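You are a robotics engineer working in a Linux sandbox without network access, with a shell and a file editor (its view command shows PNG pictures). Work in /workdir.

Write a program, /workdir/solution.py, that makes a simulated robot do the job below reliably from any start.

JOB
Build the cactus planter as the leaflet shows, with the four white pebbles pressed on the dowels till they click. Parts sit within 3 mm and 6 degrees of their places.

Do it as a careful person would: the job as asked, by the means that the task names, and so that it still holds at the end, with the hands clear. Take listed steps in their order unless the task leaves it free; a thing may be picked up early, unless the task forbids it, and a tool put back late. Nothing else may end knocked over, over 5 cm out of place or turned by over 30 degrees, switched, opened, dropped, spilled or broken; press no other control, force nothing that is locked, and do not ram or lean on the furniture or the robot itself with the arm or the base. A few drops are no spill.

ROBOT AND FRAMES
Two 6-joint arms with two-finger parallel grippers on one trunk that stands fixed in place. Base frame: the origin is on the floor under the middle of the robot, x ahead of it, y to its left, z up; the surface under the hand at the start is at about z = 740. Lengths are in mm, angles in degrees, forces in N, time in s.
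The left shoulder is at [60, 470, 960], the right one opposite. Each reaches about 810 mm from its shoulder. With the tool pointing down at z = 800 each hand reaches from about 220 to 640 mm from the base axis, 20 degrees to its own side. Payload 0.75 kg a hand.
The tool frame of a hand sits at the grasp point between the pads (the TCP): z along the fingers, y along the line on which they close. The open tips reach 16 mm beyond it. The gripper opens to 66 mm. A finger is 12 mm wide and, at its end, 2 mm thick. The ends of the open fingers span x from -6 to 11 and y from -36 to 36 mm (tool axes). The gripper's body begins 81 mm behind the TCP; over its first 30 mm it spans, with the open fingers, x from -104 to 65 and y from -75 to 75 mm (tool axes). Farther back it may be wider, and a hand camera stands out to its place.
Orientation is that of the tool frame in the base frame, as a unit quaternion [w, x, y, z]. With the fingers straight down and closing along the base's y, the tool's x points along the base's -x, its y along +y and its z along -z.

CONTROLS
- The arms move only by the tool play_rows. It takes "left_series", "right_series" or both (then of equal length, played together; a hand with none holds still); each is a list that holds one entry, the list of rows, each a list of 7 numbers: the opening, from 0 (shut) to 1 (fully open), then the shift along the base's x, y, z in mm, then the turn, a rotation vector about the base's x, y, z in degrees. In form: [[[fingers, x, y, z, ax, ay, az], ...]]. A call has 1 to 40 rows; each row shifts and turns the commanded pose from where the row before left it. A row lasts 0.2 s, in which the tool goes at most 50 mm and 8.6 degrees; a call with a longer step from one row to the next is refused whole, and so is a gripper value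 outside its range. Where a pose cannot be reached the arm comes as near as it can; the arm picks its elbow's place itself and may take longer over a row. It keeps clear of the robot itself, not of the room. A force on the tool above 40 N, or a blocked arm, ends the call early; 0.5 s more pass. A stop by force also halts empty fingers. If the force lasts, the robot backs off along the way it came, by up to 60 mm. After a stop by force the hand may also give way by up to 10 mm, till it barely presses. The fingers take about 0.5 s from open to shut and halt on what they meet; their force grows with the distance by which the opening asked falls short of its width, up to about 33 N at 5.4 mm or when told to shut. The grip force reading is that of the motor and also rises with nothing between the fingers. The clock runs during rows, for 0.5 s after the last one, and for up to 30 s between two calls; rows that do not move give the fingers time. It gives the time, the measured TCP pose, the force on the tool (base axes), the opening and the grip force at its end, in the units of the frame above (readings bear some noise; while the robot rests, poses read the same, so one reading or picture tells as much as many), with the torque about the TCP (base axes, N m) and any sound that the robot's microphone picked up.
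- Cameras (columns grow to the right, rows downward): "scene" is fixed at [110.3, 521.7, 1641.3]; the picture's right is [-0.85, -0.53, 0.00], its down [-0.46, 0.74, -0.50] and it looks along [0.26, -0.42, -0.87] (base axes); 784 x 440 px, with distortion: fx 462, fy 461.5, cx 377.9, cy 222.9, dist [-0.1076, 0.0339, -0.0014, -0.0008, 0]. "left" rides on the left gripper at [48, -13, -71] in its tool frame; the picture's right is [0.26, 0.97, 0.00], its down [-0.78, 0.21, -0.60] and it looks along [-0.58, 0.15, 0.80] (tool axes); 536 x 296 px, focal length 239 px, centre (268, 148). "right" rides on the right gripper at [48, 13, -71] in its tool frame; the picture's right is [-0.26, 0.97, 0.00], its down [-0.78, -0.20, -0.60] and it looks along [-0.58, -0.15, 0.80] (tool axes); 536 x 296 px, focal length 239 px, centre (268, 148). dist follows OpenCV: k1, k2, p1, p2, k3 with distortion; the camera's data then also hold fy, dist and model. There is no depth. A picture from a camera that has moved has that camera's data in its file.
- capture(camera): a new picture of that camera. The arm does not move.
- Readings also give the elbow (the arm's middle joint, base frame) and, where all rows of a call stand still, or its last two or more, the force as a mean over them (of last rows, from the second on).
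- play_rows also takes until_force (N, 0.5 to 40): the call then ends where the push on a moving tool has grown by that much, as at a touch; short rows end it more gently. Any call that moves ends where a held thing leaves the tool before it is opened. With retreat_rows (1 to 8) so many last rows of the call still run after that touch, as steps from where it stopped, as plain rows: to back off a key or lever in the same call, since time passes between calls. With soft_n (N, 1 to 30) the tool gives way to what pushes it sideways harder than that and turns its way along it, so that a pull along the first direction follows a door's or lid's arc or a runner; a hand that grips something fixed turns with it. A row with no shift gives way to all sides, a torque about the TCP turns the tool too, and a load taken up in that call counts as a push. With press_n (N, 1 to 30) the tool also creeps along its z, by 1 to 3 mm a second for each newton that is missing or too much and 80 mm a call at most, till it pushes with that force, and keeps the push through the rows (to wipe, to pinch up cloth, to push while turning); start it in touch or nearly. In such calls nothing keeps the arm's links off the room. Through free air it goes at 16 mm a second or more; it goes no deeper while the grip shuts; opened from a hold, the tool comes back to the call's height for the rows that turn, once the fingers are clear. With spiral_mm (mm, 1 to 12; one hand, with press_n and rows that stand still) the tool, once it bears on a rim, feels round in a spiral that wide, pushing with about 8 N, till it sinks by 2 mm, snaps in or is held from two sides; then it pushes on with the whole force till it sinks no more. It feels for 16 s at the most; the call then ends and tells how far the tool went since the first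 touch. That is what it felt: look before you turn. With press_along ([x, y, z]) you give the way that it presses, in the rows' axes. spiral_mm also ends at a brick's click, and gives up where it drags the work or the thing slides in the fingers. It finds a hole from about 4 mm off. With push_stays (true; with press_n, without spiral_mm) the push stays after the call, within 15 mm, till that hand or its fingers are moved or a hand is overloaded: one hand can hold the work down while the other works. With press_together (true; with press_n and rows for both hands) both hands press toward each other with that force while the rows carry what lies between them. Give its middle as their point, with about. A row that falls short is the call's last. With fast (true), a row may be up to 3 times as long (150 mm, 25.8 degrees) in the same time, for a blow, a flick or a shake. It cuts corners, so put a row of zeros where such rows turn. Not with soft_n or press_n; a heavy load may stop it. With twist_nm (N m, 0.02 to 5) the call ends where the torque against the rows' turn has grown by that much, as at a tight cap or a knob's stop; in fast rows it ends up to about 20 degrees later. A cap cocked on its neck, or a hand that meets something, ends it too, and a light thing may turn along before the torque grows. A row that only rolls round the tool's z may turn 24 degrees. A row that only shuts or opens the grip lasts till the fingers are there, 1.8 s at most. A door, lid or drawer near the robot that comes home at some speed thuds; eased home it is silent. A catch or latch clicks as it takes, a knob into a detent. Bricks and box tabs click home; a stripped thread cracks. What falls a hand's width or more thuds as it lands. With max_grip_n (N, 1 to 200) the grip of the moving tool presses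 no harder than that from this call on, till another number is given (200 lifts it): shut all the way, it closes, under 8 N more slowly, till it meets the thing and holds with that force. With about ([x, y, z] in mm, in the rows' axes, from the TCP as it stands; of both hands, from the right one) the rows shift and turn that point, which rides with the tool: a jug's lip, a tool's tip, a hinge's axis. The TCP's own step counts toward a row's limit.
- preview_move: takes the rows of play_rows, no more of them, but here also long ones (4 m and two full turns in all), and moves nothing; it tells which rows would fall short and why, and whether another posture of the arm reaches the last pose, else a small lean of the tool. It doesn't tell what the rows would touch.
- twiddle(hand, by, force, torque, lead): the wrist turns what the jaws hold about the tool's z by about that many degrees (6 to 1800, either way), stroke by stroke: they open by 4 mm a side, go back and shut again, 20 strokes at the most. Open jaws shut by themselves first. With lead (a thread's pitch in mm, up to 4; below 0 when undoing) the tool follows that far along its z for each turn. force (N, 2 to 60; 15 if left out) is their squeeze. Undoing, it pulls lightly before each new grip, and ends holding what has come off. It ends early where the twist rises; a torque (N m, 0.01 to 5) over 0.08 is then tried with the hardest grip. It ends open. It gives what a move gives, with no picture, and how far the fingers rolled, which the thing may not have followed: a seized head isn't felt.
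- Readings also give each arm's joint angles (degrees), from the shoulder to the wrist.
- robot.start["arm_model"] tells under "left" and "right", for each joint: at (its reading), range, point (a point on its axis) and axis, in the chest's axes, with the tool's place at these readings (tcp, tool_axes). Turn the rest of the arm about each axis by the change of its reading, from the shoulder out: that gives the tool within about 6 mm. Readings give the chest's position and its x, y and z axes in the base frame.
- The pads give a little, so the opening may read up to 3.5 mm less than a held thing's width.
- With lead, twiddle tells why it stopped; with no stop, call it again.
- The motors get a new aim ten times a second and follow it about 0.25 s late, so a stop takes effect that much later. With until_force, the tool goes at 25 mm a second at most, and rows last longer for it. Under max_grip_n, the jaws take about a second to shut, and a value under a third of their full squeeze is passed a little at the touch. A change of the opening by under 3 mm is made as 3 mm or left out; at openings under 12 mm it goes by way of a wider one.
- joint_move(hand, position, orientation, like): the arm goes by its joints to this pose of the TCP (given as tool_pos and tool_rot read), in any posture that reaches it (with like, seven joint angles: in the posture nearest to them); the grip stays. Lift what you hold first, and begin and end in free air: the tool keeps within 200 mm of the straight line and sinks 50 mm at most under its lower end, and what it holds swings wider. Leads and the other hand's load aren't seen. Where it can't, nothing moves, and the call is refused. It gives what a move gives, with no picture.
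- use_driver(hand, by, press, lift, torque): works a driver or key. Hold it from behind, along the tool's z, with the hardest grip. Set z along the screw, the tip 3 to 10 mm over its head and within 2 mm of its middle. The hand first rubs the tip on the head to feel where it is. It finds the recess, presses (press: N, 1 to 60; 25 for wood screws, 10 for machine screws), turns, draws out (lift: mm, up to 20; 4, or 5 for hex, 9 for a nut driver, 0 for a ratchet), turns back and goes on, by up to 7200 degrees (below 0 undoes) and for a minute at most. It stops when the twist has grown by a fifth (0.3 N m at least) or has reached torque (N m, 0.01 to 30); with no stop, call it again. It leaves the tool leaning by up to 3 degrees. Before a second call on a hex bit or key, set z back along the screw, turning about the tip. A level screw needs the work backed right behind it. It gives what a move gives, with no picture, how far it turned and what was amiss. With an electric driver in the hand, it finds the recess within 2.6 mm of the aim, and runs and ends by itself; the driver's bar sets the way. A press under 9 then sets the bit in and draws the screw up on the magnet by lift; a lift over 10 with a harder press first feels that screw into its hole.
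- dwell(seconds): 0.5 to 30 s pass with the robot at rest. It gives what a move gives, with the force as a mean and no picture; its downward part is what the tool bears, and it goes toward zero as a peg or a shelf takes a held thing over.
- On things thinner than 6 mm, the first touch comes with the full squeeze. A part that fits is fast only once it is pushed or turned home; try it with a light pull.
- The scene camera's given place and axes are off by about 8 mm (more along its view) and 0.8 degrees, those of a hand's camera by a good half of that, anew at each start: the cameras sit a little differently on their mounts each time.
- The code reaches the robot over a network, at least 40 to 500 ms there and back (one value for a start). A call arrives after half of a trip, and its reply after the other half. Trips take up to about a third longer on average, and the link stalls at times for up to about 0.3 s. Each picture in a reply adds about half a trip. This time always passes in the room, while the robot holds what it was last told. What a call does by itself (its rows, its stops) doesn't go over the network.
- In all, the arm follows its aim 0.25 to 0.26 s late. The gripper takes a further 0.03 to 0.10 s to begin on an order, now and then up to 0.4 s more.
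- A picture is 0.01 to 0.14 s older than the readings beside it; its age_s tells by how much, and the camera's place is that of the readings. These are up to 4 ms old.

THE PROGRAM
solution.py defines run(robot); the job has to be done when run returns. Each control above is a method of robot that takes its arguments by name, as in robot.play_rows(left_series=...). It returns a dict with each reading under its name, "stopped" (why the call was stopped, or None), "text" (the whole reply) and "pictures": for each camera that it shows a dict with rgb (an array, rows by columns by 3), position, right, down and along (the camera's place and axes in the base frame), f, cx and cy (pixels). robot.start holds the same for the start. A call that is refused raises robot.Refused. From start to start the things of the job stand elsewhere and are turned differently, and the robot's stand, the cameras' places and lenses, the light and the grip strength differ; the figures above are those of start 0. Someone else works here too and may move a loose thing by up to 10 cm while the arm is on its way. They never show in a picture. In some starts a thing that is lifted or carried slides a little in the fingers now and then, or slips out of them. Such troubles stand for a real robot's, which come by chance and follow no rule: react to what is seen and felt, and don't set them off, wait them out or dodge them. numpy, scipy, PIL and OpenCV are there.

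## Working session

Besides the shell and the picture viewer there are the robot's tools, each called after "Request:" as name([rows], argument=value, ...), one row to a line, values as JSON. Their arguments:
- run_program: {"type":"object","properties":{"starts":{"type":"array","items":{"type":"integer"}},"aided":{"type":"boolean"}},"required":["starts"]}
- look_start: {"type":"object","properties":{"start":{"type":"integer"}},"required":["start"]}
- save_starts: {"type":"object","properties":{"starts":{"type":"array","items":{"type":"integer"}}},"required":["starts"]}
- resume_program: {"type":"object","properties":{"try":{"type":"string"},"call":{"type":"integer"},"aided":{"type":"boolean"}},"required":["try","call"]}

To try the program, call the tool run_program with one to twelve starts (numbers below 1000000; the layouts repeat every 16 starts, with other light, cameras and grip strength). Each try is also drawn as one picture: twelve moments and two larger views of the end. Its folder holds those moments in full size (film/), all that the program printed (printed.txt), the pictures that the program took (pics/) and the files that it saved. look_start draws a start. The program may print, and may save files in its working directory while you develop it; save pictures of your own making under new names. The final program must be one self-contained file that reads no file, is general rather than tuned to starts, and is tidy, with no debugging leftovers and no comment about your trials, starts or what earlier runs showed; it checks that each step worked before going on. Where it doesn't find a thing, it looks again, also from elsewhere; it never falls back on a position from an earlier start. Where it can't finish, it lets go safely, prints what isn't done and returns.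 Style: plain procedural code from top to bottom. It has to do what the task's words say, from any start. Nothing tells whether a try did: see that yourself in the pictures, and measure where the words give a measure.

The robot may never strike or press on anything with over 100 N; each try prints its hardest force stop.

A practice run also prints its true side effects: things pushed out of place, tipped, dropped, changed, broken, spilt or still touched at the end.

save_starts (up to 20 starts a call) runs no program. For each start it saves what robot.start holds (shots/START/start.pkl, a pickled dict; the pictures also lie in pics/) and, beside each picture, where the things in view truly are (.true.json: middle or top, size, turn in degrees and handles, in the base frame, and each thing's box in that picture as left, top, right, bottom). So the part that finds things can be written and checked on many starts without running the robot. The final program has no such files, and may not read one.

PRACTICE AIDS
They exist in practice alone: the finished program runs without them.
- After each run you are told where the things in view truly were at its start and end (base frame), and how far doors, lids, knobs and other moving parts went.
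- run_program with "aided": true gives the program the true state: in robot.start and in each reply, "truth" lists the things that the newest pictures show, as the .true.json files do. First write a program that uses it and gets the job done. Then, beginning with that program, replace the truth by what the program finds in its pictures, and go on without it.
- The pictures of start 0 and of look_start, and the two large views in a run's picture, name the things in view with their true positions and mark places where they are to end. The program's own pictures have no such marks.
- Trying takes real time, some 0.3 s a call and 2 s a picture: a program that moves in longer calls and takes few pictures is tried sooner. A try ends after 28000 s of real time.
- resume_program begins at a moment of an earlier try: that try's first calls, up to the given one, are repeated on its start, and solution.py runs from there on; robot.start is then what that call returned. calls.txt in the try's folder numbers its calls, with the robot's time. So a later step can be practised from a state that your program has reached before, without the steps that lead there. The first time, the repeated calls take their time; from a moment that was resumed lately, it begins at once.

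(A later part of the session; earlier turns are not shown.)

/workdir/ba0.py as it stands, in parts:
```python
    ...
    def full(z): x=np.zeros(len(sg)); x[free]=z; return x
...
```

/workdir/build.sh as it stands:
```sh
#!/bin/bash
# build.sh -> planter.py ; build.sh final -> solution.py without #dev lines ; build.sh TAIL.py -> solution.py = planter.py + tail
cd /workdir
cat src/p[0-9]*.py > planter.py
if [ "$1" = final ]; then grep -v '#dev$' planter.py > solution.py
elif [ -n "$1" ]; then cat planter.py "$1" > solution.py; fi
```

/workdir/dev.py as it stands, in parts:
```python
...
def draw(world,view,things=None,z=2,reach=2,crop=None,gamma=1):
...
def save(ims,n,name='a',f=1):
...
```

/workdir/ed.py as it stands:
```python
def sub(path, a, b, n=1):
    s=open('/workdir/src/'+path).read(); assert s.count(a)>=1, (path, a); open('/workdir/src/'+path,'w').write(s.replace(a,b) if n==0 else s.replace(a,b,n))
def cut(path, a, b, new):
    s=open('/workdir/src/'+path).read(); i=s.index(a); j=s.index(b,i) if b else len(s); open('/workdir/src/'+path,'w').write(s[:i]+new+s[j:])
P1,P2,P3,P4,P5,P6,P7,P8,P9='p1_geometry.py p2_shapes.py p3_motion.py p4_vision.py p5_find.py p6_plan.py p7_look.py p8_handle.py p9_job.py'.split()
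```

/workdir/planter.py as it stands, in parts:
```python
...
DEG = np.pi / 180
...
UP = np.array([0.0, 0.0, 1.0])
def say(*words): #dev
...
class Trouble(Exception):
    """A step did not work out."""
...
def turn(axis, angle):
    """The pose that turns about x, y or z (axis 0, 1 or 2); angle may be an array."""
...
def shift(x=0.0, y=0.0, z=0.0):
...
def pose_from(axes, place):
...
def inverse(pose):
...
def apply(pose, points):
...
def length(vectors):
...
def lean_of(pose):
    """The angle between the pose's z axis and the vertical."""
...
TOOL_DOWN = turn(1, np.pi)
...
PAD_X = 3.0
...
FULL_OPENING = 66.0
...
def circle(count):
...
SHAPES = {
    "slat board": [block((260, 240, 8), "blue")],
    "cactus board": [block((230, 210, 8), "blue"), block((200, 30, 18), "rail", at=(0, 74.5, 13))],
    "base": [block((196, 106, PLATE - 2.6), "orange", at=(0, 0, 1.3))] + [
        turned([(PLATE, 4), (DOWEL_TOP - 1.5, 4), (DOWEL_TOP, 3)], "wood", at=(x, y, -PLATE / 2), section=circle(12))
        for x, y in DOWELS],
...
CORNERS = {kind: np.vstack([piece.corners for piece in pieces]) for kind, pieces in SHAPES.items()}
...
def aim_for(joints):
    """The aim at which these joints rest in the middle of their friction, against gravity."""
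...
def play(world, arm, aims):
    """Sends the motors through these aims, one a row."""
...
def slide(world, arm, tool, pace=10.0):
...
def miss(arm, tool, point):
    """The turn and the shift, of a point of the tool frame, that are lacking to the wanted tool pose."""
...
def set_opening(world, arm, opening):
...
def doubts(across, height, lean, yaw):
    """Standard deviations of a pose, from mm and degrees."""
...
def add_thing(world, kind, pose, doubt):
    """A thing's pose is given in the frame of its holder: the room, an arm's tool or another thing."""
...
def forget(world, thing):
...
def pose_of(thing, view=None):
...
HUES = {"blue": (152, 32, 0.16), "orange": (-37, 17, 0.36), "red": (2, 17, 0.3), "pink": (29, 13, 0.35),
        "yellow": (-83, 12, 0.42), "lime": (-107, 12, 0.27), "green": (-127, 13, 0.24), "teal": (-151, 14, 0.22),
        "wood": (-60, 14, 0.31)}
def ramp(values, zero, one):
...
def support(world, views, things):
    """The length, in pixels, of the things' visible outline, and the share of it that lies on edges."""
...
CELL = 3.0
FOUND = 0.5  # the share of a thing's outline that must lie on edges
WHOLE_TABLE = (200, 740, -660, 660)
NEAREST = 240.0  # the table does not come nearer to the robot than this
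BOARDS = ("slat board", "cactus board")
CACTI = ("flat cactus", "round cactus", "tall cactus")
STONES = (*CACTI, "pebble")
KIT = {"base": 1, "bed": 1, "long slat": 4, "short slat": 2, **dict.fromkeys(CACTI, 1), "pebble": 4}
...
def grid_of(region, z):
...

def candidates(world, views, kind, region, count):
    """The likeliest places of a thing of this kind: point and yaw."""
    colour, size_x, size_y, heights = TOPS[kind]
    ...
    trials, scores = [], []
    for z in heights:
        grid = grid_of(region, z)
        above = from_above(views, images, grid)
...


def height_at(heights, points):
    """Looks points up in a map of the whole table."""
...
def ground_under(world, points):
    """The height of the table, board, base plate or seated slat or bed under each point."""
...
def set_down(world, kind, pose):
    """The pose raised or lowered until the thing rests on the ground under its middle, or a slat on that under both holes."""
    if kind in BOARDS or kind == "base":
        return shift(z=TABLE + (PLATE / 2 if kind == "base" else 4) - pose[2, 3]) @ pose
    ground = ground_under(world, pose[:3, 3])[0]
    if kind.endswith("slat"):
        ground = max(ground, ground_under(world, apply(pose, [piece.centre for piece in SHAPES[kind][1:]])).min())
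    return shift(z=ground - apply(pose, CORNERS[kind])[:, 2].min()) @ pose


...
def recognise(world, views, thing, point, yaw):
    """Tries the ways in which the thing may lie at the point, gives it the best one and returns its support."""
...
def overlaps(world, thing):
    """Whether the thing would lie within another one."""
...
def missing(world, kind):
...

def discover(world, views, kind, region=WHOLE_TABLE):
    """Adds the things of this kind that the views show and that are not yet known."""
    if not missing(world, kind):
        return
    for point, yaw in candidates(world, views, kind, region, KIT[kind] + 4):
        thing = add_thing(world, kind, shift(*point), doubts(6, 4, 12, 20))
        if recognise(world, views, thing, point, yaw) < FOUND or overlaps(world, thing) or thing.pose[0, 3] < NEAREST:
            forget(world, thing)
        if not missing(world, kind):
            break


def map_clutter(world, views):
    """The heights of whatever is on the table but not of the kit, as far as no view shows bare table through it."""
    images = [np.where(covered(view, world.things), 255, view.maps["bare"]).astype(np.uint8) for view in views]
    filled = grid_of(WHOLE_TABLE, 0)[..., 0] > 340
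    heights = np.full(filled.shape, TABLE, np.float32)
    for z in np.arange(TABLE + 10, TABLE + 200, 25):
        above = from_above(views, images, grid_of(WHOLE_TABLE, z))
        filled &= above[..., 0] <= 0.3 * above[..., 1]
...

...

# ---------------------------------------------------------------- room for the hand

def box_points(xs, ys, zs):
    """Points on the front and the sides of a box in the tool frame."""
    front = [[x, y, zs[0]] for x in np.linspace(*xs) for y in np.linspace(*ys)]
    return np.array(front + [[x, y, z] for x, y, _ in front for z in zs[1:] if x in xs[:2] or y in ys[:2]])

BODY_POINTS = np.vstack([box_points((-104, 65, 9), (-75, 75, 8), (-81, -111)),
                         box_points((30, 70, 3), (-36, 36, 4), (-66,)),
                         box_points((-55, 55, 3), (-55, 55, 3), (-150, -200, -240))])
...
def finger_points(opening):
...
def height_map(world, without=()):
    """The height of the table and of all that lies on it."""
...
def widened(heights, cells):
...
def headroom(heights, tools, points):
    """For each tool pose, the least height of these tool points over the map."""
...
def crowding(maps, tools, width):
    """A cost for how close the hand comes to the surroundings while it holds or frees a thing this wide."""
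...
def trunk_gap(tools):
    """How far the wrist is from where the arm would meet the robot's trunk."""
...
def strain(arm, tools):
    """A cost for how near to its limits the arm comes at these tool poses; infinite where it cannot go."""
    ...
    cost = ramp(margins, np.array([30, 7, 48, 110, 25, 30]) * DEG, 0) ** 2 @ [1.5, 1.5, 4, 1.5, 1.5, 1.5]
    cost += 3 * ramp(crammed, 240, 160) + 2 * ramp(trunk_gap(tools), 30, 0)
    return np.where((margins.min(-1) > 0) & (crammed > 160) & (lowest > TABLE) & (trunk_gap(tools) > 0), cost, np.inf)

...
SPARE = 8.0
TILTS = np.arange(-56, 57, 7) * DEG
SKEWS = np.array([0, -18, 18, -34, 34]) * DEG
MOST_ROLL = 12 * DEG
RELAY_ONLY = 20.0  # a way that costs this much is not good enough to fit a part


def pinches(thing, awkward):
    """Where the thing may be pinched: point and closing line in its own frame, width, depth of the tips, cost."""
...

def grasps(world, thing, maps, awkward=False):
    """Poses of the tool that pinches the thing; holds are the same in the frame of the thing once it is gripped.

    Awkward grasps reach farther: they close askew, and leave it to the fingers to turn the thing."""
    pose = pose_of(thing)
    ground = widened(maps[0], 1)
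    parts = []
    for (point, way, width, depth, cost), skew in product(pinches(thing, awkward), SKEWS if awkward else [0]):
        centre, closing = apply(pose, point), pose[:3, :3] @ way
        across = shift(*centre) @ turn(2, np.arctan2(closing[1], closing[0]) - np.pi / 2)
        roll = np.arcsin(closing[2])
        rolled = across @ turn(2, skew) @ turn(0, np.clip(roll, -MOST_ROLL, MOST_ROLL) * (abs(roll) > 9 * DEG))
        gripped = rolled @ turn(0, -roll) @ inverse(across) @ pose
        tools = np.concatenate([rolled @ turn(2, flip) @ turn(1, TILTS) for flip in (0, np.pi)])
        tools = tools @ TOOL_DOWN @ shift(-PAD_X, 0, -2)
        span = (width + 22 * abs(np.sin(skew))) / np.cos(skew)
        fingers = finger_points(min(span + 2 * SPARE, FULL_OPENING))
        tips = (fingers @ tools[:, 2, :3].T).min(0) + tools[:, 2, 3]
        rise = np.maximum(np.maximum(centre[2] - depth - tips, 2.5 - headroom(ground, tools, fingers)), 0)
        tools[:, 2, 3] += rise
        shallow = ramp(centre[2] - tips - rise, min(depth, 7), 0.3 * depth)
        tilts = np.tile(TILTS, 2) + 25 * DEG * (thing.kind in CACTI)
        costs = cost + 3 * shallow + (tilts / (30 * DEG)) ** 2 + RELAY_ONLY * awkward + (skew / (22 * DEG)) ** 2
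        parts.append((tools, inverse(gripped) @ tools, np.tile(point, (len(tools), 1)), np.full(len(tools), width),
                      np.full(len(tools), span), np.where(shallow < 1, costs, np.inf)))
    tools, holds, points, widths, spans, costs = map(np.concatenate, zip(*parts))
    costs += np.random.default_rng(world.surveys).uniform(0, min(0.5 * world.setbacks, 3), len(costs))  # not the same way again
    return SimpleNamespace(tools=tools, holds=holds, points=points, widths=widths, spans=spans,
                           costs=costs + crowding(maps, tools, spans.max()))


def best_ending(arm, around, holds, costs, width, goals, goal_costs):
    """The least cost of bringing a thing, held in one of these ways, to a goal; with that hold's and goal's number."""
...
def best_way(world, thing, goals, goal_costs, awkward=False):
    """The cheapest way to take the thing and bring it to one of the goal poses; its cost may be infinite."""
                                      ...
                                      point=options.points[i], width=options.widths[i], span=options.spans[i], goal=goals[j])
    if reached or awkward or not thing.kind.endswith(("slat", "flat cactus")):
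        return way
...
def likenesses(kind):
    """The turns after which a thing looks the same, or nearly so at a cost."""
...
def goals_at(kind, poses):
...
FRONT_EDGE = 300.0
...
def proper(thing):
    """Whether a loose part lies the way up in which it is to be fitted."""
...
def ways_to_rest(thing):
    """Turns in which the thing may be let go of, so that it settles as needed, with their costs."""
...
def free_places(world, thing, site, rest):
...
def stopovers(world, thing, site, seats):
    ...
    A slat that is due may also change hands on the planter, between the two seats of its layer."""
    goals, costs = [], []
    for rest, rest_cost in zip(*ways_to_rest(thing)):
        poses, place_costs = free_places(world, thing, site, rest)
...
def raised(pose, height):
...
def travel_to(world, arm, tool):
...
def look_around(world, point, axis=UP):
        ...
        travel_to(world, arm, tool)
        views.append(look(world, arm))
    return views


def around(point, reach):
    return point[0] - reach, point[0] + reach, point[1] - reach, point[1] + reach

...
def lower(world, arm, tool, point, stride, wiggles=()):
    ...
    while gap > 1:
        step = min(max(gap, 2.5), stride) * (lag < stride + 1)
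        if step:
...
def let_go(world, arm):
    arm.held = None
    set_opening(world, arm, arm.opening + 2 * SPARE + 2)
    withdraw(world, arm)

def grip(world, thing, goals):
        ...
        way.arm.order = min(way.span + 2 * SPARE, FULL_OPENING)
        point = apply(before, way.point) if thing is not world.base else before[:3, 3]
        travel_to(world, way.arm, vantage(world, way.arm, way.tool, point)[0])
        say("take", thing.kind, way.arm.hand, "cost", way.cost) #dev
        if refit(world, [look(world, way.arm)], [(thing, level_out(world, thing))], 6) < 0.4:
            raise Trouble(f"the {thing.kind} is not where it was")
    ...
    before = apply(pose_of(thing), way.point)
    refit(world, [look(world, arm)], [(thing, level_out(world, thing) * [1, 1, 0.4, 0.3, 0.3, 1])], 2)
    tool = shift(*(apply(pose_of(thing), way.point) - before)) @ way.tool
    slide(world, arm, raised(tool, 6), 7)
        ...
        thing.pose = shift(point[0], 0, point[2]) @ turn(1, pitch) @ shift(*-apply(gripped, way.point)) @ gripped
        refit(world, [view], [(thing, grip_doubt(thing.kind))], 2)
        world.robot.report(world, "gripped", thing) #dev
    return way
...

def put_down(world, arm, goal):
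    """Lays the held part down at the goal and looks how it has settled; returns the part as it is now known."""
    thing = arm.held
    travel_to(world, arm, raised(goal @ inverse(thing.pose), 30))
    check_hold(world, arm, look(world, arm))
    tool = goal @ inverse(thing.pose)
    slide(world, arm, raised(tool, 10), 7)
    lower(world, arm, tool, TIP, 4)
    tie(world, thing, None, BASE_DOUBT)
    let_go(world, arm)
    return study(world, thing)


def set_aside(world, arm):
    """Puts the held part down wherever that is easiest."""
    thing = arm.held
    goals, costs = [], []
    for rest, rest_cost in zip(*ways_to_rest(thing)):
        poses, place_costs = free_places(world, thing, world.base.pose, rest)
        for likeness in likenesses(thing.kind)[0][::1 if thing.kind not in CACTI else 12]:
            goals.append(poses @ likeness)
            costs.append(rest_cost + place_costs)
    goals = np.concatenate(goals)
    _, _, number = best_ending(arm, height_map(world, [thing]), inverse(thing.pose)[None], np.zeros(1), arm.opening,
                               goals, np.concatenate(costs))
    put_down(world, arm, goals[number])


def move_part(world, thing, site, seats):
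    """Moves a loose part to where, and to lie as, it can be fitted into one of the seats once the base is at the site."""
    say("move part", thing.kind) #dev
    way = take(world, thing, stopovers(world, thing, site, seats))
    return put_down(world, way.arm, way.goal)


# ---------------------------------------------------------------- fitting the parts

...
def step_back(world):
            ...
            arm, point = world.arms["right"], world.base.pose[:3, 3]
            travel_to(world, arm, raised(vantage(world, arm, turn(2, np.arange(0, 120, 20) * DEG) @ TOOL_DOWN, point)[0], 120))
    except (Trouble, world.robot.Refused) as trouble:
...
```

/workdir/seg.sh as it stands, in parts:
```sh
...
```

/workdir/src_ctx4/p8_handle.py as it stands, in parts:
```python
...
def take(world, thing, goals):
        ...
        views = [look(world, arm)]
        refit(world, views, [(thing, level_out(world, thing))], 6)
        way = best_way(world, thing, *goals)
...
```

```bash
cd /workdir && echo 84; ./seg.sh 027_start84 135 162 'XXXX' | tail -42; echo 96; ./seg.sh 027_start96 140 162 'XXXX' | tail -30
```

```text
84
 fit 138 base [713.38 0.93] [0.01 0.01 0.21 0.19 0.51 0.11] [0.85 0.85]
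 hold long slat 437.48 1.0
 align [0.38 0.38 -0.06] [-0.39 0.81 -9.87]
 align [0.03 0.15 -0.03] [0.4 1.53 -3.64]
 align [-0.44 0.07 0.02] [-0.08 -0.01 -0.31]
 > aligned 143 long slat true-mine [-0.5 -1.1 1.2] z 820.0 tilt 1 /0 dyaw 0 
 lower [-0.33 0.11 0.02] [0.12 0.04 -10.32] lag 0.02
 lower [-0.28 0.01 0.02] [0.25 0.46 -6.71] lag 0
 lower [-0.29 0.01 0.13] [-0.15 0.47 -4.71] lag 0.0
 lower [-0.55 -0.24 0.23] [0.32 0.7 -0.46] lag 0
 hold long slat 437.48 0.99
 depth 43 [0.94 0.21] joints [50. 41. 74. -0. 68. -81.]
 lower [-0.61 -0.39 0.13] [0.12 0.72 -34.95] lag 0
 lower [-1.02 -0.58 -0.12] [0.71 0.3 -26.21] lag 0
 lower [-1.27 -0.58 0.] [0.71 0.18 -15.62] lag 0
 lower [-1.11 -0.38 0.01] [-0.15 0.67 -8.36] lag 0
 lower [-1.06 -0.49 -0.09] [-0.12 0.59 -1.56] lag 0
 lower [-1.21 -0.43 -0.09] [-0.32 0.66 -1.56] lag 2.5
 lower [-1.21 -0.43 0.01] [-0.33 0.66 -1.56] lag 5.0
 lower [-1.58 -0.73 0.01] [-0.54 0.83 -1.19] lag 6.95
 lower [-1.56 -0.47 0.02] [-0.71 0.76 -0.84] lag 8.92
 SLID long slat 1 0.82 0.97 [-0.22 -1.04 -0.18] [-1.15 0.03 -0.01]
 hold long slat 411.35 0.97
 depth -1 [0.51 1.15] joints [50. 46. 74. -0. 64. -80.]
TROUBLE 160 the left arm stopped: stopped in row 1 (left hand): the force on the tool passed its limit at 40 N (the readings are from after the stop);
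96
 > aligned 143 long slat true-mine [2.4 0.5 0.9] z 818.0 tilt 0 /0 dyaw 1 
 lower [0.01 0.35 -0.08] [-1.27 0.89 -9.46] lag 1.27
 lower [-0.32 -0.15 -0.21] [0.07 -0.45 -6.1] lag 0
 lower [-0.56 -0.22 -0.11] [0.21 -0.74 -2.68] lag 0
 lower [-0.49 -0.45 0.16] [-0.18 -0.65 2.45] lag 0
 hold long slat 468.98 0.99
 depth 43 [-1.67 -2.37] joints [50. 46. 66. 8. 64. 137.]
 lower [-0.65 -0.47 0.01] [-0.59 -0.71 -35.06] lag 0
 lower [-1.05 -0.71 -0.02] [0.52 -1.77 -25.33] lag 0
 lower [-0.72 -0.57 -0.09] [-0.77 0.03 -18.46] lag 0
 lower [-0.79 -0.83 -0.2] [0.27 -0.14 -8.14] lag 0
 lower [-0.55 -0.92 -0.18] [0.56 0.61 -1.34] lag 0
 lower [-0.48 -0.99 -0.01] [0.29 0.72 -1.13] lag 2.18
 lower [-0.47 -0.82 0.14] [0.05 0.84 -1.15] lag 4.68
 lower [-0.64 -0.98 0.14] [-0.12 0.98 -1.12] lag 7.15
 lower [-0.71 -0.73 0.29] [-0.49 1.08 -1.05] lag 9.54
 lower [-0.72 -0.89 0.3] [-0.55 1.06 -0.93] lag 11.86
 SLID long slat 1 0.89 0.96 [0. 0.28 -0.36] [0.37 -0.1 -0.48]
 hold long slat 439.69 0.96
 depth -1 [1.88 1.01] joints [50. 50. 66. 8. 61. 136.]
TROUBLE 161 the left arm stopped: stopped in row 1 (left hand): the force on the tool passed its limit at 40 N (the readings are from after the stop);
```

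```bash
cd /workdir && echo 96b; ./seg.sh 027_start96 690 745 | tail -40; grep -n -E '^(73[0-9]|74[0-3]) ' runs/027_start96/calls.txt | cut -c1-160; head -5 runs/027_start96/calls.txt
```

```text
96b
 > aligned 694 bed true-mine [0.9 -1.3 0.6] z 823.0 tilt 0 /1 dyaw 0 
 wiggle 6.93 [-2. -1.78 -6.93]
 hold bed 698.38 0.96
 depth 32 [-1.43 0.21] joints [50. 51. 53. 10. 61. 139.]
 hold bed 698.38 0.94
 depth 19 [-0.85 1.39] joints [50. 52. 53. 10. 60. 139.]
 SLID bed 1 0.92 1.0 [0.2 0.85 0.05] [0.36 -0.08 0.02]
 hold bed 698.38 1.0
 depth 0 [0.33 0.94] joints [50. 54. 53. 10. 59. 139.]
 fit 714 base [0. 0.] [-0. -0.01 -0.12 0.3 0.12 0.1] [0.96 0.96]
 fit 714 bed [702.66 0.99] [-0. -0.04 -0.12 -1.32 0.06 0.11] [0.96 0.96]
 > SEATED 714 bed true-mine [-0.8 0.7 0.9] z 784.0 tilt 0 /0 dyaw 0 
 there bed 702.66 0.99
=== state 714 t 1232.4
 fits [0.15 0.9] [-173.36 494.27]
 recognise tall cactus 0.9 [314.81 -11.19 750.31] 90.11
take tall cactus left cost 5.69
 fit 723 tall cactus [327.9 0.92] [-1.01 -0.96 0.94 0.19 -0.07 -0.42] [0.9 0.92]
 fit 725 tall cactus [381.21 0.92] [-0.17 0.03 -0.65 -0.07 -0.19 -0.02] [0.92 0.92]
 grip 22.2 of 24.23 tilt -7.0 joints [59.27 57.26 55.15 7.94 72.73 51.85]
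 fit 729 tall cactus [347.3 0.98] [-0.55 0.15 -0.22 -0.13 -0.6 1.21] [0.98 0.98]
 > gripped 729 tall cactus true-mine [1. 1.4 1.5] z 750.0 tilt 91 /88 dyaw 1 
 hold tall cactus 347.3 0.98
 hold tall cactus 347.3 0.97
 fit 735 base [0. 0.] [0. -0. -0. 0. 0. 0.] [0. 0.]
 fit 735 bed [0. 0.] [0. 0. -0. -0. -0. -0.] [0. 0.]
TROUBLE 735 the planter is not where it was
 hold tall cactus 347.3 0.93
TROUBLE 741 the left arm stopped: stopped in row 6 (left hand): the force on the tool passed its limit at 40 N (the readings are from after the stop);
 hold tall cactus 347.3 0.94
HEARD thud
 fits [0. 0.] [-inf -inf]
 recognise tall cactus 0.0 [588.24 -34.71 783.5] 0.0
 fits [0.3 0.87] [-17.91 142.84]
 recognise tall cactus 0.87 [541.3 -84.55 748.74] 91.72
 fits [0.08 0.88] [-216.76 347.92]
 recognise tall cactus 0.88 [540.6 -84.31 749.8] 90.81
730:730 1267.5 s play_rows
731:731 1267.6 s capture
732:732 1273.5 s play_rows
733:733 1273.5 s capture
734:734 1275.2 s play_rows
735:735 1275.3 s capture
736:736 1277.7 s play_rows
737:737 1286.7 s play_rows
738:738 1290.2 s play_rows
739:739 1290.3 s capture
740:740 1292.1 s play_rows
741:741 1292.9 s joint_move
742:742 1295.1 s play_rows
743:743 1298.3 s play_rows
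1 0.8 s joint_move
2 1.7 s joint_move
3 6.3 s dwell
4 6.4 s capture
5 6.5 s capture
```

```bash
cd /workdir && cat dev.py | head -50; python - <<'E'
from t26 import *
run='027_start96'
for n,(name,kw,r,t) in enumerate(stream(run)):
    if 728<=n<=750 and 'left_tool_pos' in r:
        R=Rotation.from_quat(np.roll(r['left_tool_rot'],-1)).as_matrix()
        print(n,name,np.round(r['left_tool_pos']),'z',R[:,2].round(2),'x',R[:,0].round(2),np.round(r['left_joint angles']),r['left_gripper_width'],r.get('heard',''),(r['stopped'] or '')[:30])
    if n>750: break
E
```

```text
import os
os.environ['OPENBLAS_NUM_THREADS']='1'
from planter import *
import devlog, plot, pickle, glob, time, json
np.set_printoptions(precision=2,suppress=True,linewidth=200)
KIND={'planter base':'base','gravel bed':'bed','pebble finial':'pebble','round pebble cactus':'round cactus','tall pebble cactus':'tall cactus','flat pebble cactus':'flat cactus'}
def truth_of(L):
    D={}
    for n,kw,r,t in L:
        for t in r.get('truth',[]):
            if 'yaw' in t and KIND.get(t['name'],t['name']) in SHAPES: D.setdefault((t['name'],tuple(t['centre'])),t)
    return list(D.values())
def true_pose(t):
    k=KIND.get(t['name'],t['name']); C=CORNERS[k]
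    z=t['foot_top_z'][0]-C[:,2].min()+2.6*(k=='base') if t['tilt']<1 else t['centre'][2]
    return k,flat_pose(*t['centre'][:2],z,t['yaw']*DEG)
def load(path):
    L=devlog.load(path+'/log.pkl'); world=new_world(SimpleNamespace(start=L[0][2])); views=[]
    for n,kw,r,t in L[1:]:
        if 'left_tool_pos' in r: note(world,r)
        for h,p in r['pictures'].items():
            if h in HANDS: views.append(new_view(world.arms[h],p))
    return world,views,truth_of(L)
def draw(world,view,things=None,z=2,reach=2,crop=None,gamma=1):
    things=things or world.things
    im=cv2.resize((255*(view.rgb[...,::-1]/255.)**gamma).astype(np.uint8),None,fx=z,fy=z,interpolation=cv2.INTER_CUBIC)
    e=find_edges(world,view,things,reach)
    for p,n,o,t in zip(e.pixels,e.normals,e.off,e.trust):
        a=((p+.5)*z-.5)*16; b=((p+n*o+.5)*z-.5)*16
        cv2.circle(im,tuple(a.astype(int)),int(10+2*z),(0,255,0) if t>0 and abs(o)<1 else (0,0,255) if t==0 else (255,0,255),-1,cv2.LINE_AA,4)
        if t>0: cv2.line(im,tuple(a.astype(int)),tuple(b.astype(int)),(255,0,255),1,cv2.LINE_AA,4)
    if crop is not None:
        c=(pixels_of(view,camera_of(view),crop[0])*z).astype(int); w=crop[1]; im=cv2.copyMakeBorder(im,w,w,w,w,0); c=np.clip(c,0,[536*z,296*z]); im=im[c[1]:c[1]+2*w,c[0]:c[0]+2*w]
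    return im
def save(ims,n,name='a',f=1):
    g=plot.grid(ims,n); cv2.imwrite(f'/workdir/v/{name}.png',g if f==1 else cv2.resize(g,None,fx=f,fy=f,interpolation=cv2.INTER_AREA))
def jac(build,q):
    L=arm_links(build,q); o=tool_at(build,q)[:3,3]
    return np.array([twists(l,o)[:,ax]*(1 if ax==1 else build.side) for l,ax in zip(L,(2,1,1,0,1,0))]).T
def fits(run):
    D=pickle.load(open(f'/workdir/runs/{run}/fits.pkl','rb')); return lambda n: pickle.loads(D[n])
def show(step): return step/([DEG]*3+[1]*3)
728 play_rows [316. -12. 761.] z [-0.16  0.01 -0.99] x [-0.98  0.08  0.16] [59. 57.  0. 55.  8. 73. 52.] 22.2  
730 play_rows [315. -12. 797.] z [-0.15 -0.01 -0.99] x [-0.98  0.08  0.15] [59. 53.  0. 56.  8. 76. 52.] 22.2  
732 play_rows [395. -49. 996.] z [ 0.93  0.31 -0.21] x [-0.12 -0.29 -0.95] [ 76.  68.   0.  18. -78.  95. 101.] 22.2  
734 play_rows [396. -47. 997.] z [ 0.92  0.32 -0.21] x [-0.12 -0.28 -0.95] [ 75.  68.   0.  18. -78.  95. 100.] 22.2  
736 play_rows [ 395.  -42. 1003.] z [ 0.92  0.33 -0.21] x [-0.15 -0.21 -0.97] [ 75.  66.   0.  21. -78.  96.  96.] 22.2  
737 play_rows [311.  64. 902.] z [-0.81 -0.35 -0.47] x [ 0.08  0.73 -0.68] [ 39.  47.   0.  68.  53. 100. -85.] 22.2  
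738 play_rows [336.  61. 843.] z [-0.78 -0.61 -0.13] x [ 0.02  0.18 -0.98] [  34.   59.    0.   71.   72.   99. -125.] 22.2  
740 play_rows [338.  61. 842.] z [-0.78 -0.61 -0.13] x [ 0.02  0.18 -0.98] [  34.   60.    0.   70.   72.   99. -125.] 22.2  stopped in row 6 (left hand): 
741 joint_move [338.  61. 842.] z [-0.78 -0.61 -0.13] x [ 0.02  0.18 -0.98] [  34.   60.    0.   70.   72.   99. -125.] 22.2  
742 play_rows [338.  61. 875.] z [-0.78 -0.61 -0.13] x [ 0.03  0.18 -0.98] [  34.   56.    0.   71.   72.  100. -122.] 22.2  
743 play_rows [ 438.   21. 1002.] z [-0.68 -0.71 -0.19] x [ 0.19  0.08 -0.98] [ 31.  67.   0.  19.  80. 103. -94.] 22.2  
745 play_rows [441.  19. 989.] z [-0.67 -0.72 -0.18] x [ 0.2   0.07 -0.98] [ 31.  68.   0.  21.  79. 102. -96.] 22.2  
746 play_rows [ 510.  -14. 1006.] z [-0.31 -0.89 -0.33] x [ 0.82 -0.08 -0.56] [  31.   70.    0.    7.   69.   83. -128.] 22.1  
747 play_rows [550. -35. 982.] z [-0.14 -0.98 -0.15] x [ 0.94 -0.09 -0.34] [  31.   73.    0.   13.   79.   68. -152.] 22.1  
748 play_rows [ 568.  -36. 1046.] z [-0.04 -0.98  0.17] x [ 0.97 -0.09 -0.24] [  31.   70.    0.   18.  101.   62. -170.] 22.1  
749 play_rows [ 588.  -25. 1052.] z [ 0.12 -0.97 -0.22] x [ 0.15  0.23 -0.96] [ 31.  60.   0.  22.  69.  56. -82.] 22.1  
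750 play_rows [ 588.  -25. 1059.] z [ 0.12 -0.97 -0.22] x [ 0.16  0.23 -0.96] [ 31.  60.   0.  21.  68.  56. -81.] 40.0 thud 
```

```bash
cd /workdir && ./build.sh && cat > t29.py <<'E'
from t26 import *
run='027_start83'; w=state(run,756)
t=[t for t in w.things if t.kind=='flat cactus'][0]; print(t.pose.round(2))
B=[t for t in w.things if t.kind=='cactus board'][0]; print((inverse(B.pose)@t.pose).round(2))
V=views_of(run,w,757,762)
save([draw(w,v,[t],3,crop=(t.pose[:3,3],170)) for v in V],3)
E
python t29.py; ./seg.sh 027_start93 60 84 | tail -12
```

```text
[[ -0.67  -0.72  -0.16 524.26]
 [ -0.12  -0.11   0.99 -52.01]
 [ -0.73   0.68  -0.01 760.46]
 [  0.     0.     0.     1.  ]]
[[  0.06   0.05  -1.   -88.69]
 [ -0.68  -0.73  -0.08  47.23]
 [ -0.73   0.68  -0.01  16.38]
 [  0.     0.     0.     1.  ]]
survey 67 emptied [] missing []
site [410. 15.] -113.99 13.19 stay 32.51 ['pebble']
 fits [0.96 0.62] [248.61 105.37]
 recognise pebble 0.96 [366.13 81.31 749.7] 0.01
move part pebble
take pebble left cost 0.11
 fit 75 pebble [145.44 0.98] [0. -0. 0.03 -0.18 -0.39 -0.] [0.98 0.98]
 fit 77 pebble [158.05 0.] [0. 0. 0. 0. 0. 0.] [0. 0.]
 grip 0.0 of 23.8 tilt 0.0 joints [52.18 43.63 82.17 -0.06 52.76 74.58]
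TROUBLE 82 the pebble was not gripped
```

View /workdir/v/a.png

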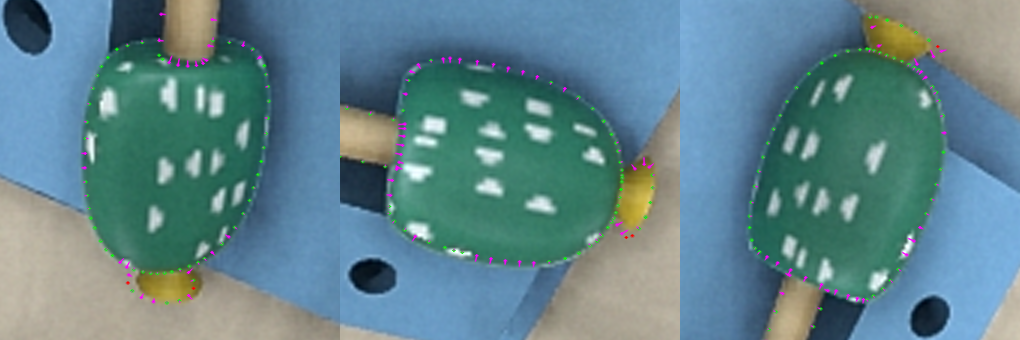

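```bash
cd /workdir && cp -r src src_027 && python - <<'E'
from ed import *
# A: relax before letting go, press less at the end
sub(P8,'''    arm.held = None
    set_opening(world, arm, arm.opening + 2 * SPARE + 2)
''','''    """Stops pushing, opens the fingers and lifts them clear."""
    arm.held, arm.lead = None, np.zeros(6)
    play(world, arm, [aim_for(arm.joints)] * 2)
    set_opening(world, arm, arm.opening + 2 * SPARE + 2)
''')
sub(P8,"(lag < stride + 1)","(lag < (stride + 1 if gap > 2.5 else 4))")
# B: the camera must be able to look down
sub(P6,'''    cost += 3 * ramp(crammed, 240, 160) + 2 * ramp(trunk_gap(tools), 30, 0)
''','''    blind = tools[..., 2, :3] @ [-0.34, 0, 0.94] > -0.2  # the camera cannot look down at the work
    cost += 3 * ramp(crammed, 240, 160) + 2 * ramp(trunk_gap(tools), 30, 0) + RELAY_ONLY * blind
''')
sub(P6,"RELAY_ONLY = 20.0  # a way that costs this much is not good enough to fit a part\n","")
sub(P6,'''# ---------------------------------------------------------------- room for the hand

''','''# ---------------------------------------------------------------- room for the hand

RELAY_ONLY = 20.0  # a way that costs this much is not good enough to fit a part


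''')
# C: put down safely
cut(P8,"def put_down(","def move_part(",'''def put_down(world, arm, goal):
    """Lays the held part down at the goal and looks how it has settled; returns the part as it is now known."""
    thing = arm.held
    travel_to(world, arm, raised(goal @ inverse(thing.pose), 30))
    check_hold(world, arm, look(world, arm))
    tool = goal @ inverse(thing.pose)
    if length(miss(arm, raised(tool, 30), TIP)[3:]) > 35:
        raise Trouble(f"the {thing.kind} cannot be brought to where it was to be put down")
    slide(world, arm, raised(tool, 10), 7)
    lower(world, arm, tool, TIP, 4)
    tie(world, thing, None, BASE_DOUBT)
    let_go(world, arm)
    return study(world, thing)


def set_aside(world, arm):
    """Puts the held part down wherever that is easiest, if need be just as it hangs from the fingers."""
    thing, hold, heights = arm.held, inverse(arm.held.pose), height_map(world, [arm.held])
    goals, costs = [], []
    for rest, rest_cost in [*zip(*ways_to_rest(thing)), (pose_from((TOOL_DOWN @ thing.pose)[:3, :3], np.zeros(3)), 8)]:
        with suppress(Trouble):
            poses, place_costs = free_places(world, thing, world.base.pose, rest)
            for likeness in likenesses(thing.kind)[0][::6 if thing.kind in STONES else 1] if rest_cost < 8 else [np.eye(4)]:
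                fingers = finger_points(min(arm.opening + 2 * SPARE, FULL_OPENING))
                lifts = np.maximum(1.5 - headroom(heights, poses @ likeness @ hold, fingers), 0)
                goals.append(poses @ likeness + np.multiply.outer(lifts, shift(z=1) - np.eye(4)))
                costs.append(rest_cost + place_costs + lifts / 2)
    cost, _, number = best_ending(arm, heights, hold[None], np.zeros(1), arm.opening, np.concatenate(goals), np.concatenate(costs))
    if not np.isfinite(cost):
        raise Trouble(f"there is no room to put the {thing.kind} down")
    put_down(world, arm, np.concatenate(goals)[number])


''')
# free_places: no exception, possibly empty
sub(P8,'''        with suppress(Trouble):
            poses, place_costs = free_places(world, thing, world.base.pose, rest)
            for likeness in likenesses(thing.kind)[0][::6 if thing.kind in STONES else 1] if rest_cost < 8 else [np.eye(4)]:
                fingers = finger_points(min(arm.opening + 2 * SPARE, FULL_OPENING))
                lifts = np.maximum(1.5 - headroom(heights, poses @ likeness @ hold, fingers), 0)
                goals.append(poses @ likeness + np.multiply.outer(lifts, shift(z=1) - np.eye(4)))
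                costs.append(rest_cost + place_costs + lifts / 2)
''','''        poses, place_costs = free_places(world, thing, world.base.pose, rest)
        for likeness in turns:
            lifts = np.maximum(1.5 - headroom(heights, poses @ likeness @ hold, fingers), 0)
            goals.append(poses @ likeness + np.multiply.outer(lifts, shift(z=1) - np.eye(4)))
            costs.append(rest_cost + place_costs + lifts / 2)
''')
sub(P8,'''    goals, costs = [], []
    for rest, rest_cost in [*zip''','''    fingers = finger_points(min(arm.opening + 2 * SPARE, FULL_OPENING))
    turns = turn(2, [0, np.pi]) if thing.kind in STONES else likenesses(thing.kind)[0]
    goals, costs = [], []
    for rest, rest_cost in [*zip''')
# D
sub(P4,'"green": (-127, 13, 0.24)','"green": (-130, 15, 0.24)')
cut(P5,"def discover(","def map_clutter(",'''def discover(world, views, kind, region=WHOLE_TABLE):
    """Adds the things of this kind that the views show and that are not yet known; doubtful ones come last."""
    doubtful = []
    for point, yaw in candidates(world, views, kind, region, KIT[kind] + 4) if missing(world, kind) else []:
        thing = add_thing(world, kind, shift(*point), doubts(6, 4, 12, 20))
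        share = recognise(world, views, thing, point, yaw) * (thing.pose[0, 3] > NEAREST and not overlaps(world, thing))
        if share < SURE:
            doubtful.append((share, thing.pose, np.sqrt(np.diag(world.spread)[thing.slot])))
            forget(world, thing)
        if not missing(world, kind):
            return
    for share, pose, doubt in sorted(doubtful, key=lambda fit: -fit[0]):
        if share > FOUND and missing(world, kind):
            thing = add_thing(world, kind, pose, doubt)
            if overlaps(world, thing):
                forget(world, thing)


''')
sub(P5,"FOUND = 0.5  # the share of a thing's outline that must lie on edges\n","FOUND = 0.5  # the share of a thing's outline that must lie on edges\nSURE = 0.75  # and the share beyond which no better match is looked for\n")
# E and the hover check
sub(P8,'''        point = apply(before, way.point) if thing is not world.base else before[:3, 3]
        travel_to(world, way.arm, vantage(world, way.arm, way.tool, point)[0])
''','''        points = np.tile(apply(before, way.point) if thing is not world.base else before[:3, 3], (2, 1, 1))
        if thing.kind.endswith("slat"):  # once it is held, the end under the camera is out of sight
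            points[0] = max(apply(before, both_ends(thing.kind, 0)), key=lambda end: end @ way.tool[:3, 0])
        travel_to(world, way.arm, vantage(world, way.arm, np.array([way.tool] * 2), points, 0, [0, 4])[0])
        views = [look(world, way.arm)]
''')
sub(P8,"refit(world, [look(world, way.arm)], [(thing, level_out(world, thing))], 6)","refit(world, views, [(thing, level_out(world, thing))], 6)")
sub(P8,'''    refit(world, [look(world, arm)], [(thing, level_out(world, thing) * [1, 1, 0.4, 0.3, 0.3, 1])], 2)
''','''    views.append(look(world, arm))
    refit(world, views if thing.kind.endswith("slat") else views[1:], [(thing, level_out(world, thing) * [1, 1, 0.4, 0.3, 0.3, 1])], 2)
    seen, share = support(world, views[1:], [thing])
    if seen > 60 and share < 0.3:
        raise Trouble(f"the {thing.kind} is not where it was")
''')
# G
sub(P9,"travel_to(world, arm, raised(vantage(world, arm, turn(2, np.arange(0, 120, 20) * DEG) @ TOOL_DOWN, point)[0], 120))","travel_to(world, arm, vantage(world, arm, turn(2, np.arange(0, 120, 20) * DEG) @ TOOL_DOWN, point + 140 * UP)[0])")
E
grep -h ' grip ' runs/027_start83/dev.txt | tail -3; ./seg.sh 027_start83 655 695 | cut -c1-130 | tail -30
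```

```text
 grip 21.8 of 23.02 tilt 14.0 joints [  35.48   32.13  107.63   24.55   44.44 -114.96]
 grip 49.6 of 50.0 tilt -35.0 joints [24.91 40.76 86.83 48.32 49.94 82.29]
 grip 16.6 of 17.6 tilt 42.0 joints [ 34.84  64.74  45.31  38.51  38.62 -53.03]
 fit 658 base [0. 0.] [0. 0. -0.03 0.08 -0.21 0.09] [0.92 0.92]
 fit 658 bed [840.63 0.99] [-0.01 0.01 0.12 -0.07 0.26 0.11] [0.92 0.92]
 > SEATED 658 bed true-mine [0.1 -0.3 0.9] z 784.0 tilt 0 /0 dyaw -0 
 there bed 840.63 0.99
=== state 658 t 1180.1
 fits [0.9] [376.09]
 recognise flat cactus 0.9 [583.34 -9.02 777.09] 0.44
move part flat cactus
take flat cactus right cost 27.46
 fit 666 flat cactus [312.68 0.92] [-0. -0.01 0.75 0.4 -0.2 -0.01] [0.91 0.92]
 fit 668 flat cactus [215.01 0.91] [0.01 -0.01 0.06 -0.59 0.4 0.04] [0.91 0.91]
 grip 16.6 of 17.6 tilt 42.0 joints [34.84 64.74 45.31 38.51 38.62 -53.03]
 fit 673 flat cactus [310.94 0.57] [0.03 -0.97 2.17 -0.12 0.54 0.04] [0.57 0.56]
 > gripped 673 flat cactus true-mine [2.7 0.7 1.5] z 772.0 tilt 1 /1 dyaw 10 
 SLID flat cactus 1 0.55 0.82 [-3.5 0.79 -4.81] [2.21 -0.38 -2.08]
 hold flat cactus 331.0 0.82
 SLID flat cactus 1 0.83 0.98 [-3.42 -1.6 -3.57] [0.97 -0.09 -0.92]
 hold flat cactus 358.11 0.98
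 fits [0.1 0.1] [-187.48 -222.27]
 recognise flat cactus 0.1 [494.02 -87.48 784.69] 0.21
 fits [0.13 0.52] [-140.09 70.04]
 recognise flat cactus 0.52 [527.45 -47.98 756.52] 101.71
 fits [0.15 0.89] [-244.91 552.03]
 recognise flat cactus 0.89 [523.11 -53.09 760.75] 90.04
move part flat cactus
TROUBLE 694 the flat cactus is out of reach
```

```bash
cd /workdir && python - <<'E'
from ed import *
cut(P6,"def grasps(","def best_ending(",'''def grasps(world, thing, maps, awkward=False):
    """Poses of the tool that pinches the thing; holds are the same in the frame of the thing once it is gripped.

    Some grasps reach farther by closing askew, and leave it to the fingers to turn the thing."""
    pose = pose_of(thing)
    ground = widened(maps[0], 1)
    skews = SKEWS if awkward or thing.kind == "flat cactus" and proper(thing) else [0]
    parts = []
    for (point, way, width, depth, cost), skew in product(pinches(thing, awkward), skews):
        centre, closing = apply(pose, point), pose[:3, :3] @ way
        across = shift(*centre) @ turn(2, np.arctan2(closing[1], closing[0]) - np.pi / 2)
        roll = np.arcsin(closing[2])
        rolled = across @ turn(2, skew) @ turn(0, np.clip(roll, -MOST_ROLL, MOST_ROLL) * (abs(roll) > 9 * DEG))
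        gripped = rolled @ turn(0, -roll) @ inverse(across) @ pose
        tools = np.concatenate([rolled @ turn(2, flip) @ turn(1, TILTS) for flip in (0, np.pi)])
        tools = tools @ TOOL_DOWN @ shift(-PAD_X, 0, -2)
        span = (width + 22 * abs(np.sin(skew))) / np.cos(skew)
        fingers = finger_points(min(span + 2 * SPARE, FULL_OPENING))
        tips = (fingers @ tools[:, 2, :3].T).min(0) + tools[:, 2, 3]
        rise = np.maximum(np.maximum(centre[2] - depth - tips, 2.5 - headroom(ground, tools, fingers)), 0)
        tools[:, 2, 3] += rise
        shallow = ramp(centre[2] - tips - rise, min(depth, 7), 0.3 * depth)
        tilts = np.tile(TILTS, 2) + 25 * DEG * (thing.kind in CACTI)
        costs = cost + 3 * shallow + (tilts / (30 * DEG)) ** 2 + RELAY_ONLY * awkward + abs(skew) / (7 * DEG)
        parts.append((tools, inverse(gripped) @ tools, np.tile(point, (len(tools), 1)), np.full(len(tools), width),
                      np.full(len(tools), span), np.where(shallow < 1, costs + crowding(maps, tools, span), np.inf)))
    tools, holds, points, widths, spans, costs = map(np.concatenate, zip(*parts))
    costs += np.random.default_rng(world.surveys).uniform(0, min(0.5 * world.setbacks, 3), len(costs))  # not the same way again
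    return SimpleNamespace(tools=tools, holds=holds, points=points, widths=widths, spans=spans, costs=costs)


''')
sub(P6,'not thing.kind.endswith(("slat", "flat cactus"))','not thing.kind.endswith("slat")')
sub(P8,'''        refit(world, [view], [(thing, grip_doubt(thing.kind))], 2)
''','''        skewed = 3 if way.span > way.width else 1
        refit(world, [view], [(thing, skewed * grip_doubt(thing.kind))], 1 + skewed)
''')
# higher search
sub(P5,"def candidates(world, views, kind, region, count):\n    \"\"\"The likeliest places of a thing of this kind: point and yaw.\"\"\"","def candidates(world, views, kind, region, count, lift=0):\n    \"\"\"The likeliest places of a thing of this kind, lift above its usual height: point and yaw.\"\"\"")
sub(P5,"    for z in heights:\n        grid = grid_of(region, z)","    for z in np.add(heights, lift):\n        grid = grid_of(region, z)")
sub(P5,'''    doubtful = []
    for point, yaw in candidates(world, views, kind, region, KIT[kind] + 4) if missing(world, kind) else []:
''','''    doubtful = []
    for point, yaw in (place for lift in (0, 42) if missing(world, kind)
                       for place in candidates(world, views, kind, region, KIT[kind] + (2 if lift else 4), lift)):
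''')
sub(P5,'''until the thing rests on the ground under its middle, or a slat on that under both holes."""''','''until the thing rests on the ground under its middle, or a slat on that under both halves."""''')
sub(P5,'''    ground = ground_under(world, pose[:3, 3])[0]
    if kind.endswith("slat"):
        ground = max(ground, ground_under(world, apply(pose, [piece.centre for piece in SHAPES[kind][1:]])).min())
''','''    reach = np.linspace(0, CORNERS[kind][:, 0].max() - 8, 9) * kind.endswith("slat")
    ground = min(ground_under(world, pose[:3, 3] + np.outer(side * reach, pose[:3, 0])).max() for side in (-1, 1))
''')
cut(P8,"def move_part(","# ---------------------------------------------------------------- fitting the parts",'''def rake(world, thing):
    """Pushes a part that cannot be gripped where it lies over to freer ground, with the shut fingertips."""
    centre, around, everything = thing.pose[:3, 3], height_map(world, [thing]), height_map(world)
    points, fingers = apply(thing.pose, np.vstack([piece.points for piece in SHAPES[thing.kind]])), finger_points(0)
    turns = (turn(2, np.arange(12) * 30 * DEG)[:, None] @ turn(1, TILTS[::2]) @ TOOL_DOWN @ shift(*-TIP)).reshape(-1, 4, 4)
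    plans = []
    for way in circle(12):
        behind = ((centre - points) @ way).max() + 14
        tools = np.array([shift(*centre + way * along) @ turns for along in np.linspace(-behind, 20, 8)])
        lifts = np.max([2.5 - headroom(widened(around, 1), stop, fingers) for stop in tools], 0).clip(-3)
        tools[..., 2, 3] += lifts
        clear = np.min([headroom(widened(everything, 3), stop, BODY_POINTS) for stop in tools], 0) > 3
        clear &= (headroom(everything, tools[0], fingers) > 0) & (centre[2] + lifts < points[:, 2].max() - 2)
        ahead = points + way * np.arange(15, 60, 10)[:, None, None]
        blocked = (height_at(around, ahead) > ahead[..., 2] + 2) | (ahead[..., 0] < FRONT_EDGE)
        cost = 60 * blocked.mean() + behind / 20 + length(centre + 40 * way - world.base.pose[:3, 3]) / 30 + lifts / 4
        for arm in world.arms.values():
            costs = np.where(clear, cost + strain(arm, tools).mean(0) + lean_of((turns @ TOOL_DOWN).T) ** 2 + world.dice.uniform(), np.inf)
            plans.append((costs.min(), arm, tools[:, costs.argmin()]))
    cost, arm, tools = min(plans, key=lambda plan: plan[0])
    say("rake", thing.kind, cost, arm.hand, tools[0, :3, 3], tools[-1, :3, 3], tools[0, :3, 2]) #dev
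    if not np.isfinite(cost):
        raise Trouble(f"the {thing.kind} is out of reach")
    arm.order = 0
    travel_to(world, arm, raised(tools[0], 45))
    slide(world, arm, raised(tools[0], 6), 7)
    align(world, arm, tools[0], TIP, 2.5)
    slide(world, arm, tools[-1], 4)
    withdraw(world, arm)
    return study(world, thing)


def move_part(world, thing, site, seats):
    """Moves a loose part to where, and to lie as, it can be fitted into one of the seats once the base is at the site."""
    say("move part", thing.kind) #dev
    goals = stopovers(world, thing, site, seats)
    if not np.isfinite(best_way(world, thing, *goals).cost):
        return rake(world, thing)
    way = take(world, thing, goals)
    return put_down(world, way.arm, way.goal)


''')
E
./build.sh; cat > t30.py <<'E'
from t26 import *
import planter as P
class Stop(Exception): pass
def tt(w,a,T): raise Stop
P.travel_to=tt; P.say=print
w=state('027_start83',756); t=[t for t in w.things if t.kind=='flat cactus'][0]; print(t.pose[:3,3])
for k in range(3):
    t0=time.process_time()
    try: P.rake(w,t)
    except Stop: print(time.process_time()-t0)
w=state('027_start83',658); t=[t for t in w.things if t.kind=='flat cactus'][0]
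t0=time.process_time(); way=best_way(w,t,*goals_at(t.kind,[w.base.pose@w.seats[-1].pose])); print(way.cost,way.span,way.arm.hand,time.process_time()-t0)
E
python t30.py; grep -h -E 'CHECKED.*cactus' runs/02[67]_start*/dev.txt | awk '{k=$4; for(i=1;i<=NF;i++) if($i=="dyaw") a[k]=a[k]" "$(i+1)} END{for(k in a) print k,a[k]}'
```

```text
[524.26 -52.01 760.46]
rake flat cactus 7.425423150019123 right [ 521.95 -106.81  772.56] [521.95 -36.01 772.56] [ 0.23  0.41 -0.88]
0.25380789600000003
rake flat cactus 6.935233540259329 right [ 521.95 -106.81  772.56] [521.95 -36.01 772.56] [ 0.23  0.41 -0.88]
0.251453693
rake flat cactus 7.355001339185932 right [ 521.95 -106.81  772.56] [521.95 -36.01 772.56] [ 0.23  0.41 -0.88]
0.25487618599999995
6.451726516918222 25.653968463717444 left 0.13679789600000003
flat  -0 2 1 1 4 0 -0 1 -1 1 -1 1 0 1 -1 4
round  5 3 -5 3 0 3 2 4 4 -2 1 3 -2 2 -2 5 7 -2 -3
tall  38 7 2 5 3 -2 -5 0 2 -2 2 2 -0 3 -1 2 -0 13 10 -7 -1 2 17 -0 -0
```

```bash
cd /workdir && python - <<'E'
from ed import *
sub(P8,"(centre[2] + lifts < points[:, 2].max() - 2)","(lifts < 0.8 * (points[:, 2].max() - centre[2]))")
sub(P8,"[2.5 - headroom(widened(around, 1), stop, fingers) for stop in tools], 0).clip(-3)","[2 - headroom(widened(around, 1), stop, fingers) for stop in tools], 0).clip(-3)")
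sub(P8," + lifts / 4\n"," + lifts / 4 + 3 * (1 + turns[:, 2, 2])\n")
sub(P8," + lean_of((turns @ TOOL_DOWN).T) ** 2","")
sub(P8,"    cost, arm, tools = min(plans, key=lambda plan: plan[0])\n    say(\"rake\"","    say([(round(p[0],1), p[1].hand[0], (p[2][-1,:3,3]-p[2][0,:3,3]).round().tolist(), round(p[2][0,2,3])) for p in plans if p[0]<99].__repr__()) #dev\n    cost, arm, tools = min(plans, key=lambda plan: plan[0])\n    say(\"rake\"")
E
./build.sh; python t30.py | head -3 | sed 's/np.float64//g'; python - <<'E'
from t26 import *
w=state('027_start83',756)
B=[t for t in w.things if t.kind=='cactus board'][0]; print(B.pose.round(2), w.base.pose[:3,3]); print(height_map(w)[100:120,195:210].round()-740)
E
```

```text
[524.26 -52.01 760.46]
[((28.5), 'r', [48.0, 0.0, 0.0], 785), ((24.0), 'r', [44.0, 26.0, 0.0], 785), ((17.0), 'r', [32.0, 56.0, 0.0], 782), ((7.5), 'r', [0.0, 71.0, 0.0], 773), ((9.8), 'r', [-35.0, 60.0, 0.0], 785), ((9.8), 'r', [-52.0, 30.0, 0.0], 785), ((9.4), 'r', [-48.0, 0.0, 0.0], 785), ((10.1), 'r', [-42.0, -25.0, 0.0], 785), ((10.8), 'r', [-29.0, -50.0, 0.0], 782), ((9.0), 'r', [0.0, -60.0, 0.0], 773), ((32.5), 'r', [30.0, -52.0, 0.0], 782), ((38.8), 'r', [48.0, -27.0, 0.0], 785)]
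rake flat cactus 7.537760314329562 right [ 521.95 -106.81  772.56] [521.95 -36.01 772.56] [ 0.23  0.41 -0.88]
[[   0.09    1.      0.    484.88]
 [  -1.      0.09   -0.   -144.45]
 [  -0.     -0.      1.    744.05]
 [   0.      0.      0.      1.  ]] [437.84  93.6  748.61]
[[ 8.  8.  8.  8.  8.  8.  8.  8.  8.  8.  8.  8.  8.  8.  8.]
 [ 8.  8.  8.  8.  8.  8.  8.  8.  8.  8.  8.  8.  8.  8.  8.]
 [ 8.  8.  8.  8.  8.  8.  8.  8.  8.  8.  8.  8.  8.  8.  8.]
 [ 8.  8.  8.  8.  8.  8.  8.  8.  8.  8.  8.  8.  8.  8.  8.]
 [ 8.  8.  8.  8.  8.  8. 15. 17. 17. 18. 18. 17. 15.  8.  8.]
 [ 8.  8. 15. 18. 20. 21. 22. 23. 23. 24. 24. 23. 23. 21.  8.]
 [ 8. 20. 22. 24. 25. 25. 26. 27. 27. 27. 27. 27. 26. 25. 22.]
 [ 8. 24. 26. 27. 28. 29. 29. 30. 30. 30. 30. 29. 29. 28. 25.]
 [ 8. 27. 29. 30. 30. 31. 31. 32. 32. 32. 32. 31. 31. 29. 27.]
 [24. 29. 31. 31. 32. 32. 33. 33. 33. 33. 33. 32. 31. 30. 27.]
 [24. 24. 32. 32. 33. 33. 33. 33. 34. 33. 33. 32. 31. 29.  8.]
 [ 8.  8. 32. 33. 33. 33. 33. 33. 33. 33. 32. 31. 28.  8.  8.]
 [ 8.  8. 30. 31. 32. 32. 32. 32. 31. 30. 26. 26.  8.  8.  8.]
 [26. 26. 26. 26. 26. 26. 26. 26. 26. 26. 26. 26.  8.  8.  8.]
 [26. 26. 26. 26. 26. 26. 26. 26. 26. 26. 26. 26.  8.  8.  8.]
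 [26. 26. 26. 26. 26. 26. 26. 26. 26. 26. 26. 26. 26.  8.  8.]
 [26. 26. 26. 26. 26. 26. 26. 26. 26. 26. 26. 26. 26.  8.  8.]
 [26. 26. 26. 26. 26. 26. 26. 26. 26. 26. 26. 26. 26.  8.  8.]
 [26. 26. 26. 26. 26. 26. 26. 26. 26. 26. 26. 26. 26.  8.  8.]
 [26. 26. 26. 26. 26. 26. 26. 26. 26. 26. 26. 26. 26.  8.  8.]]
```

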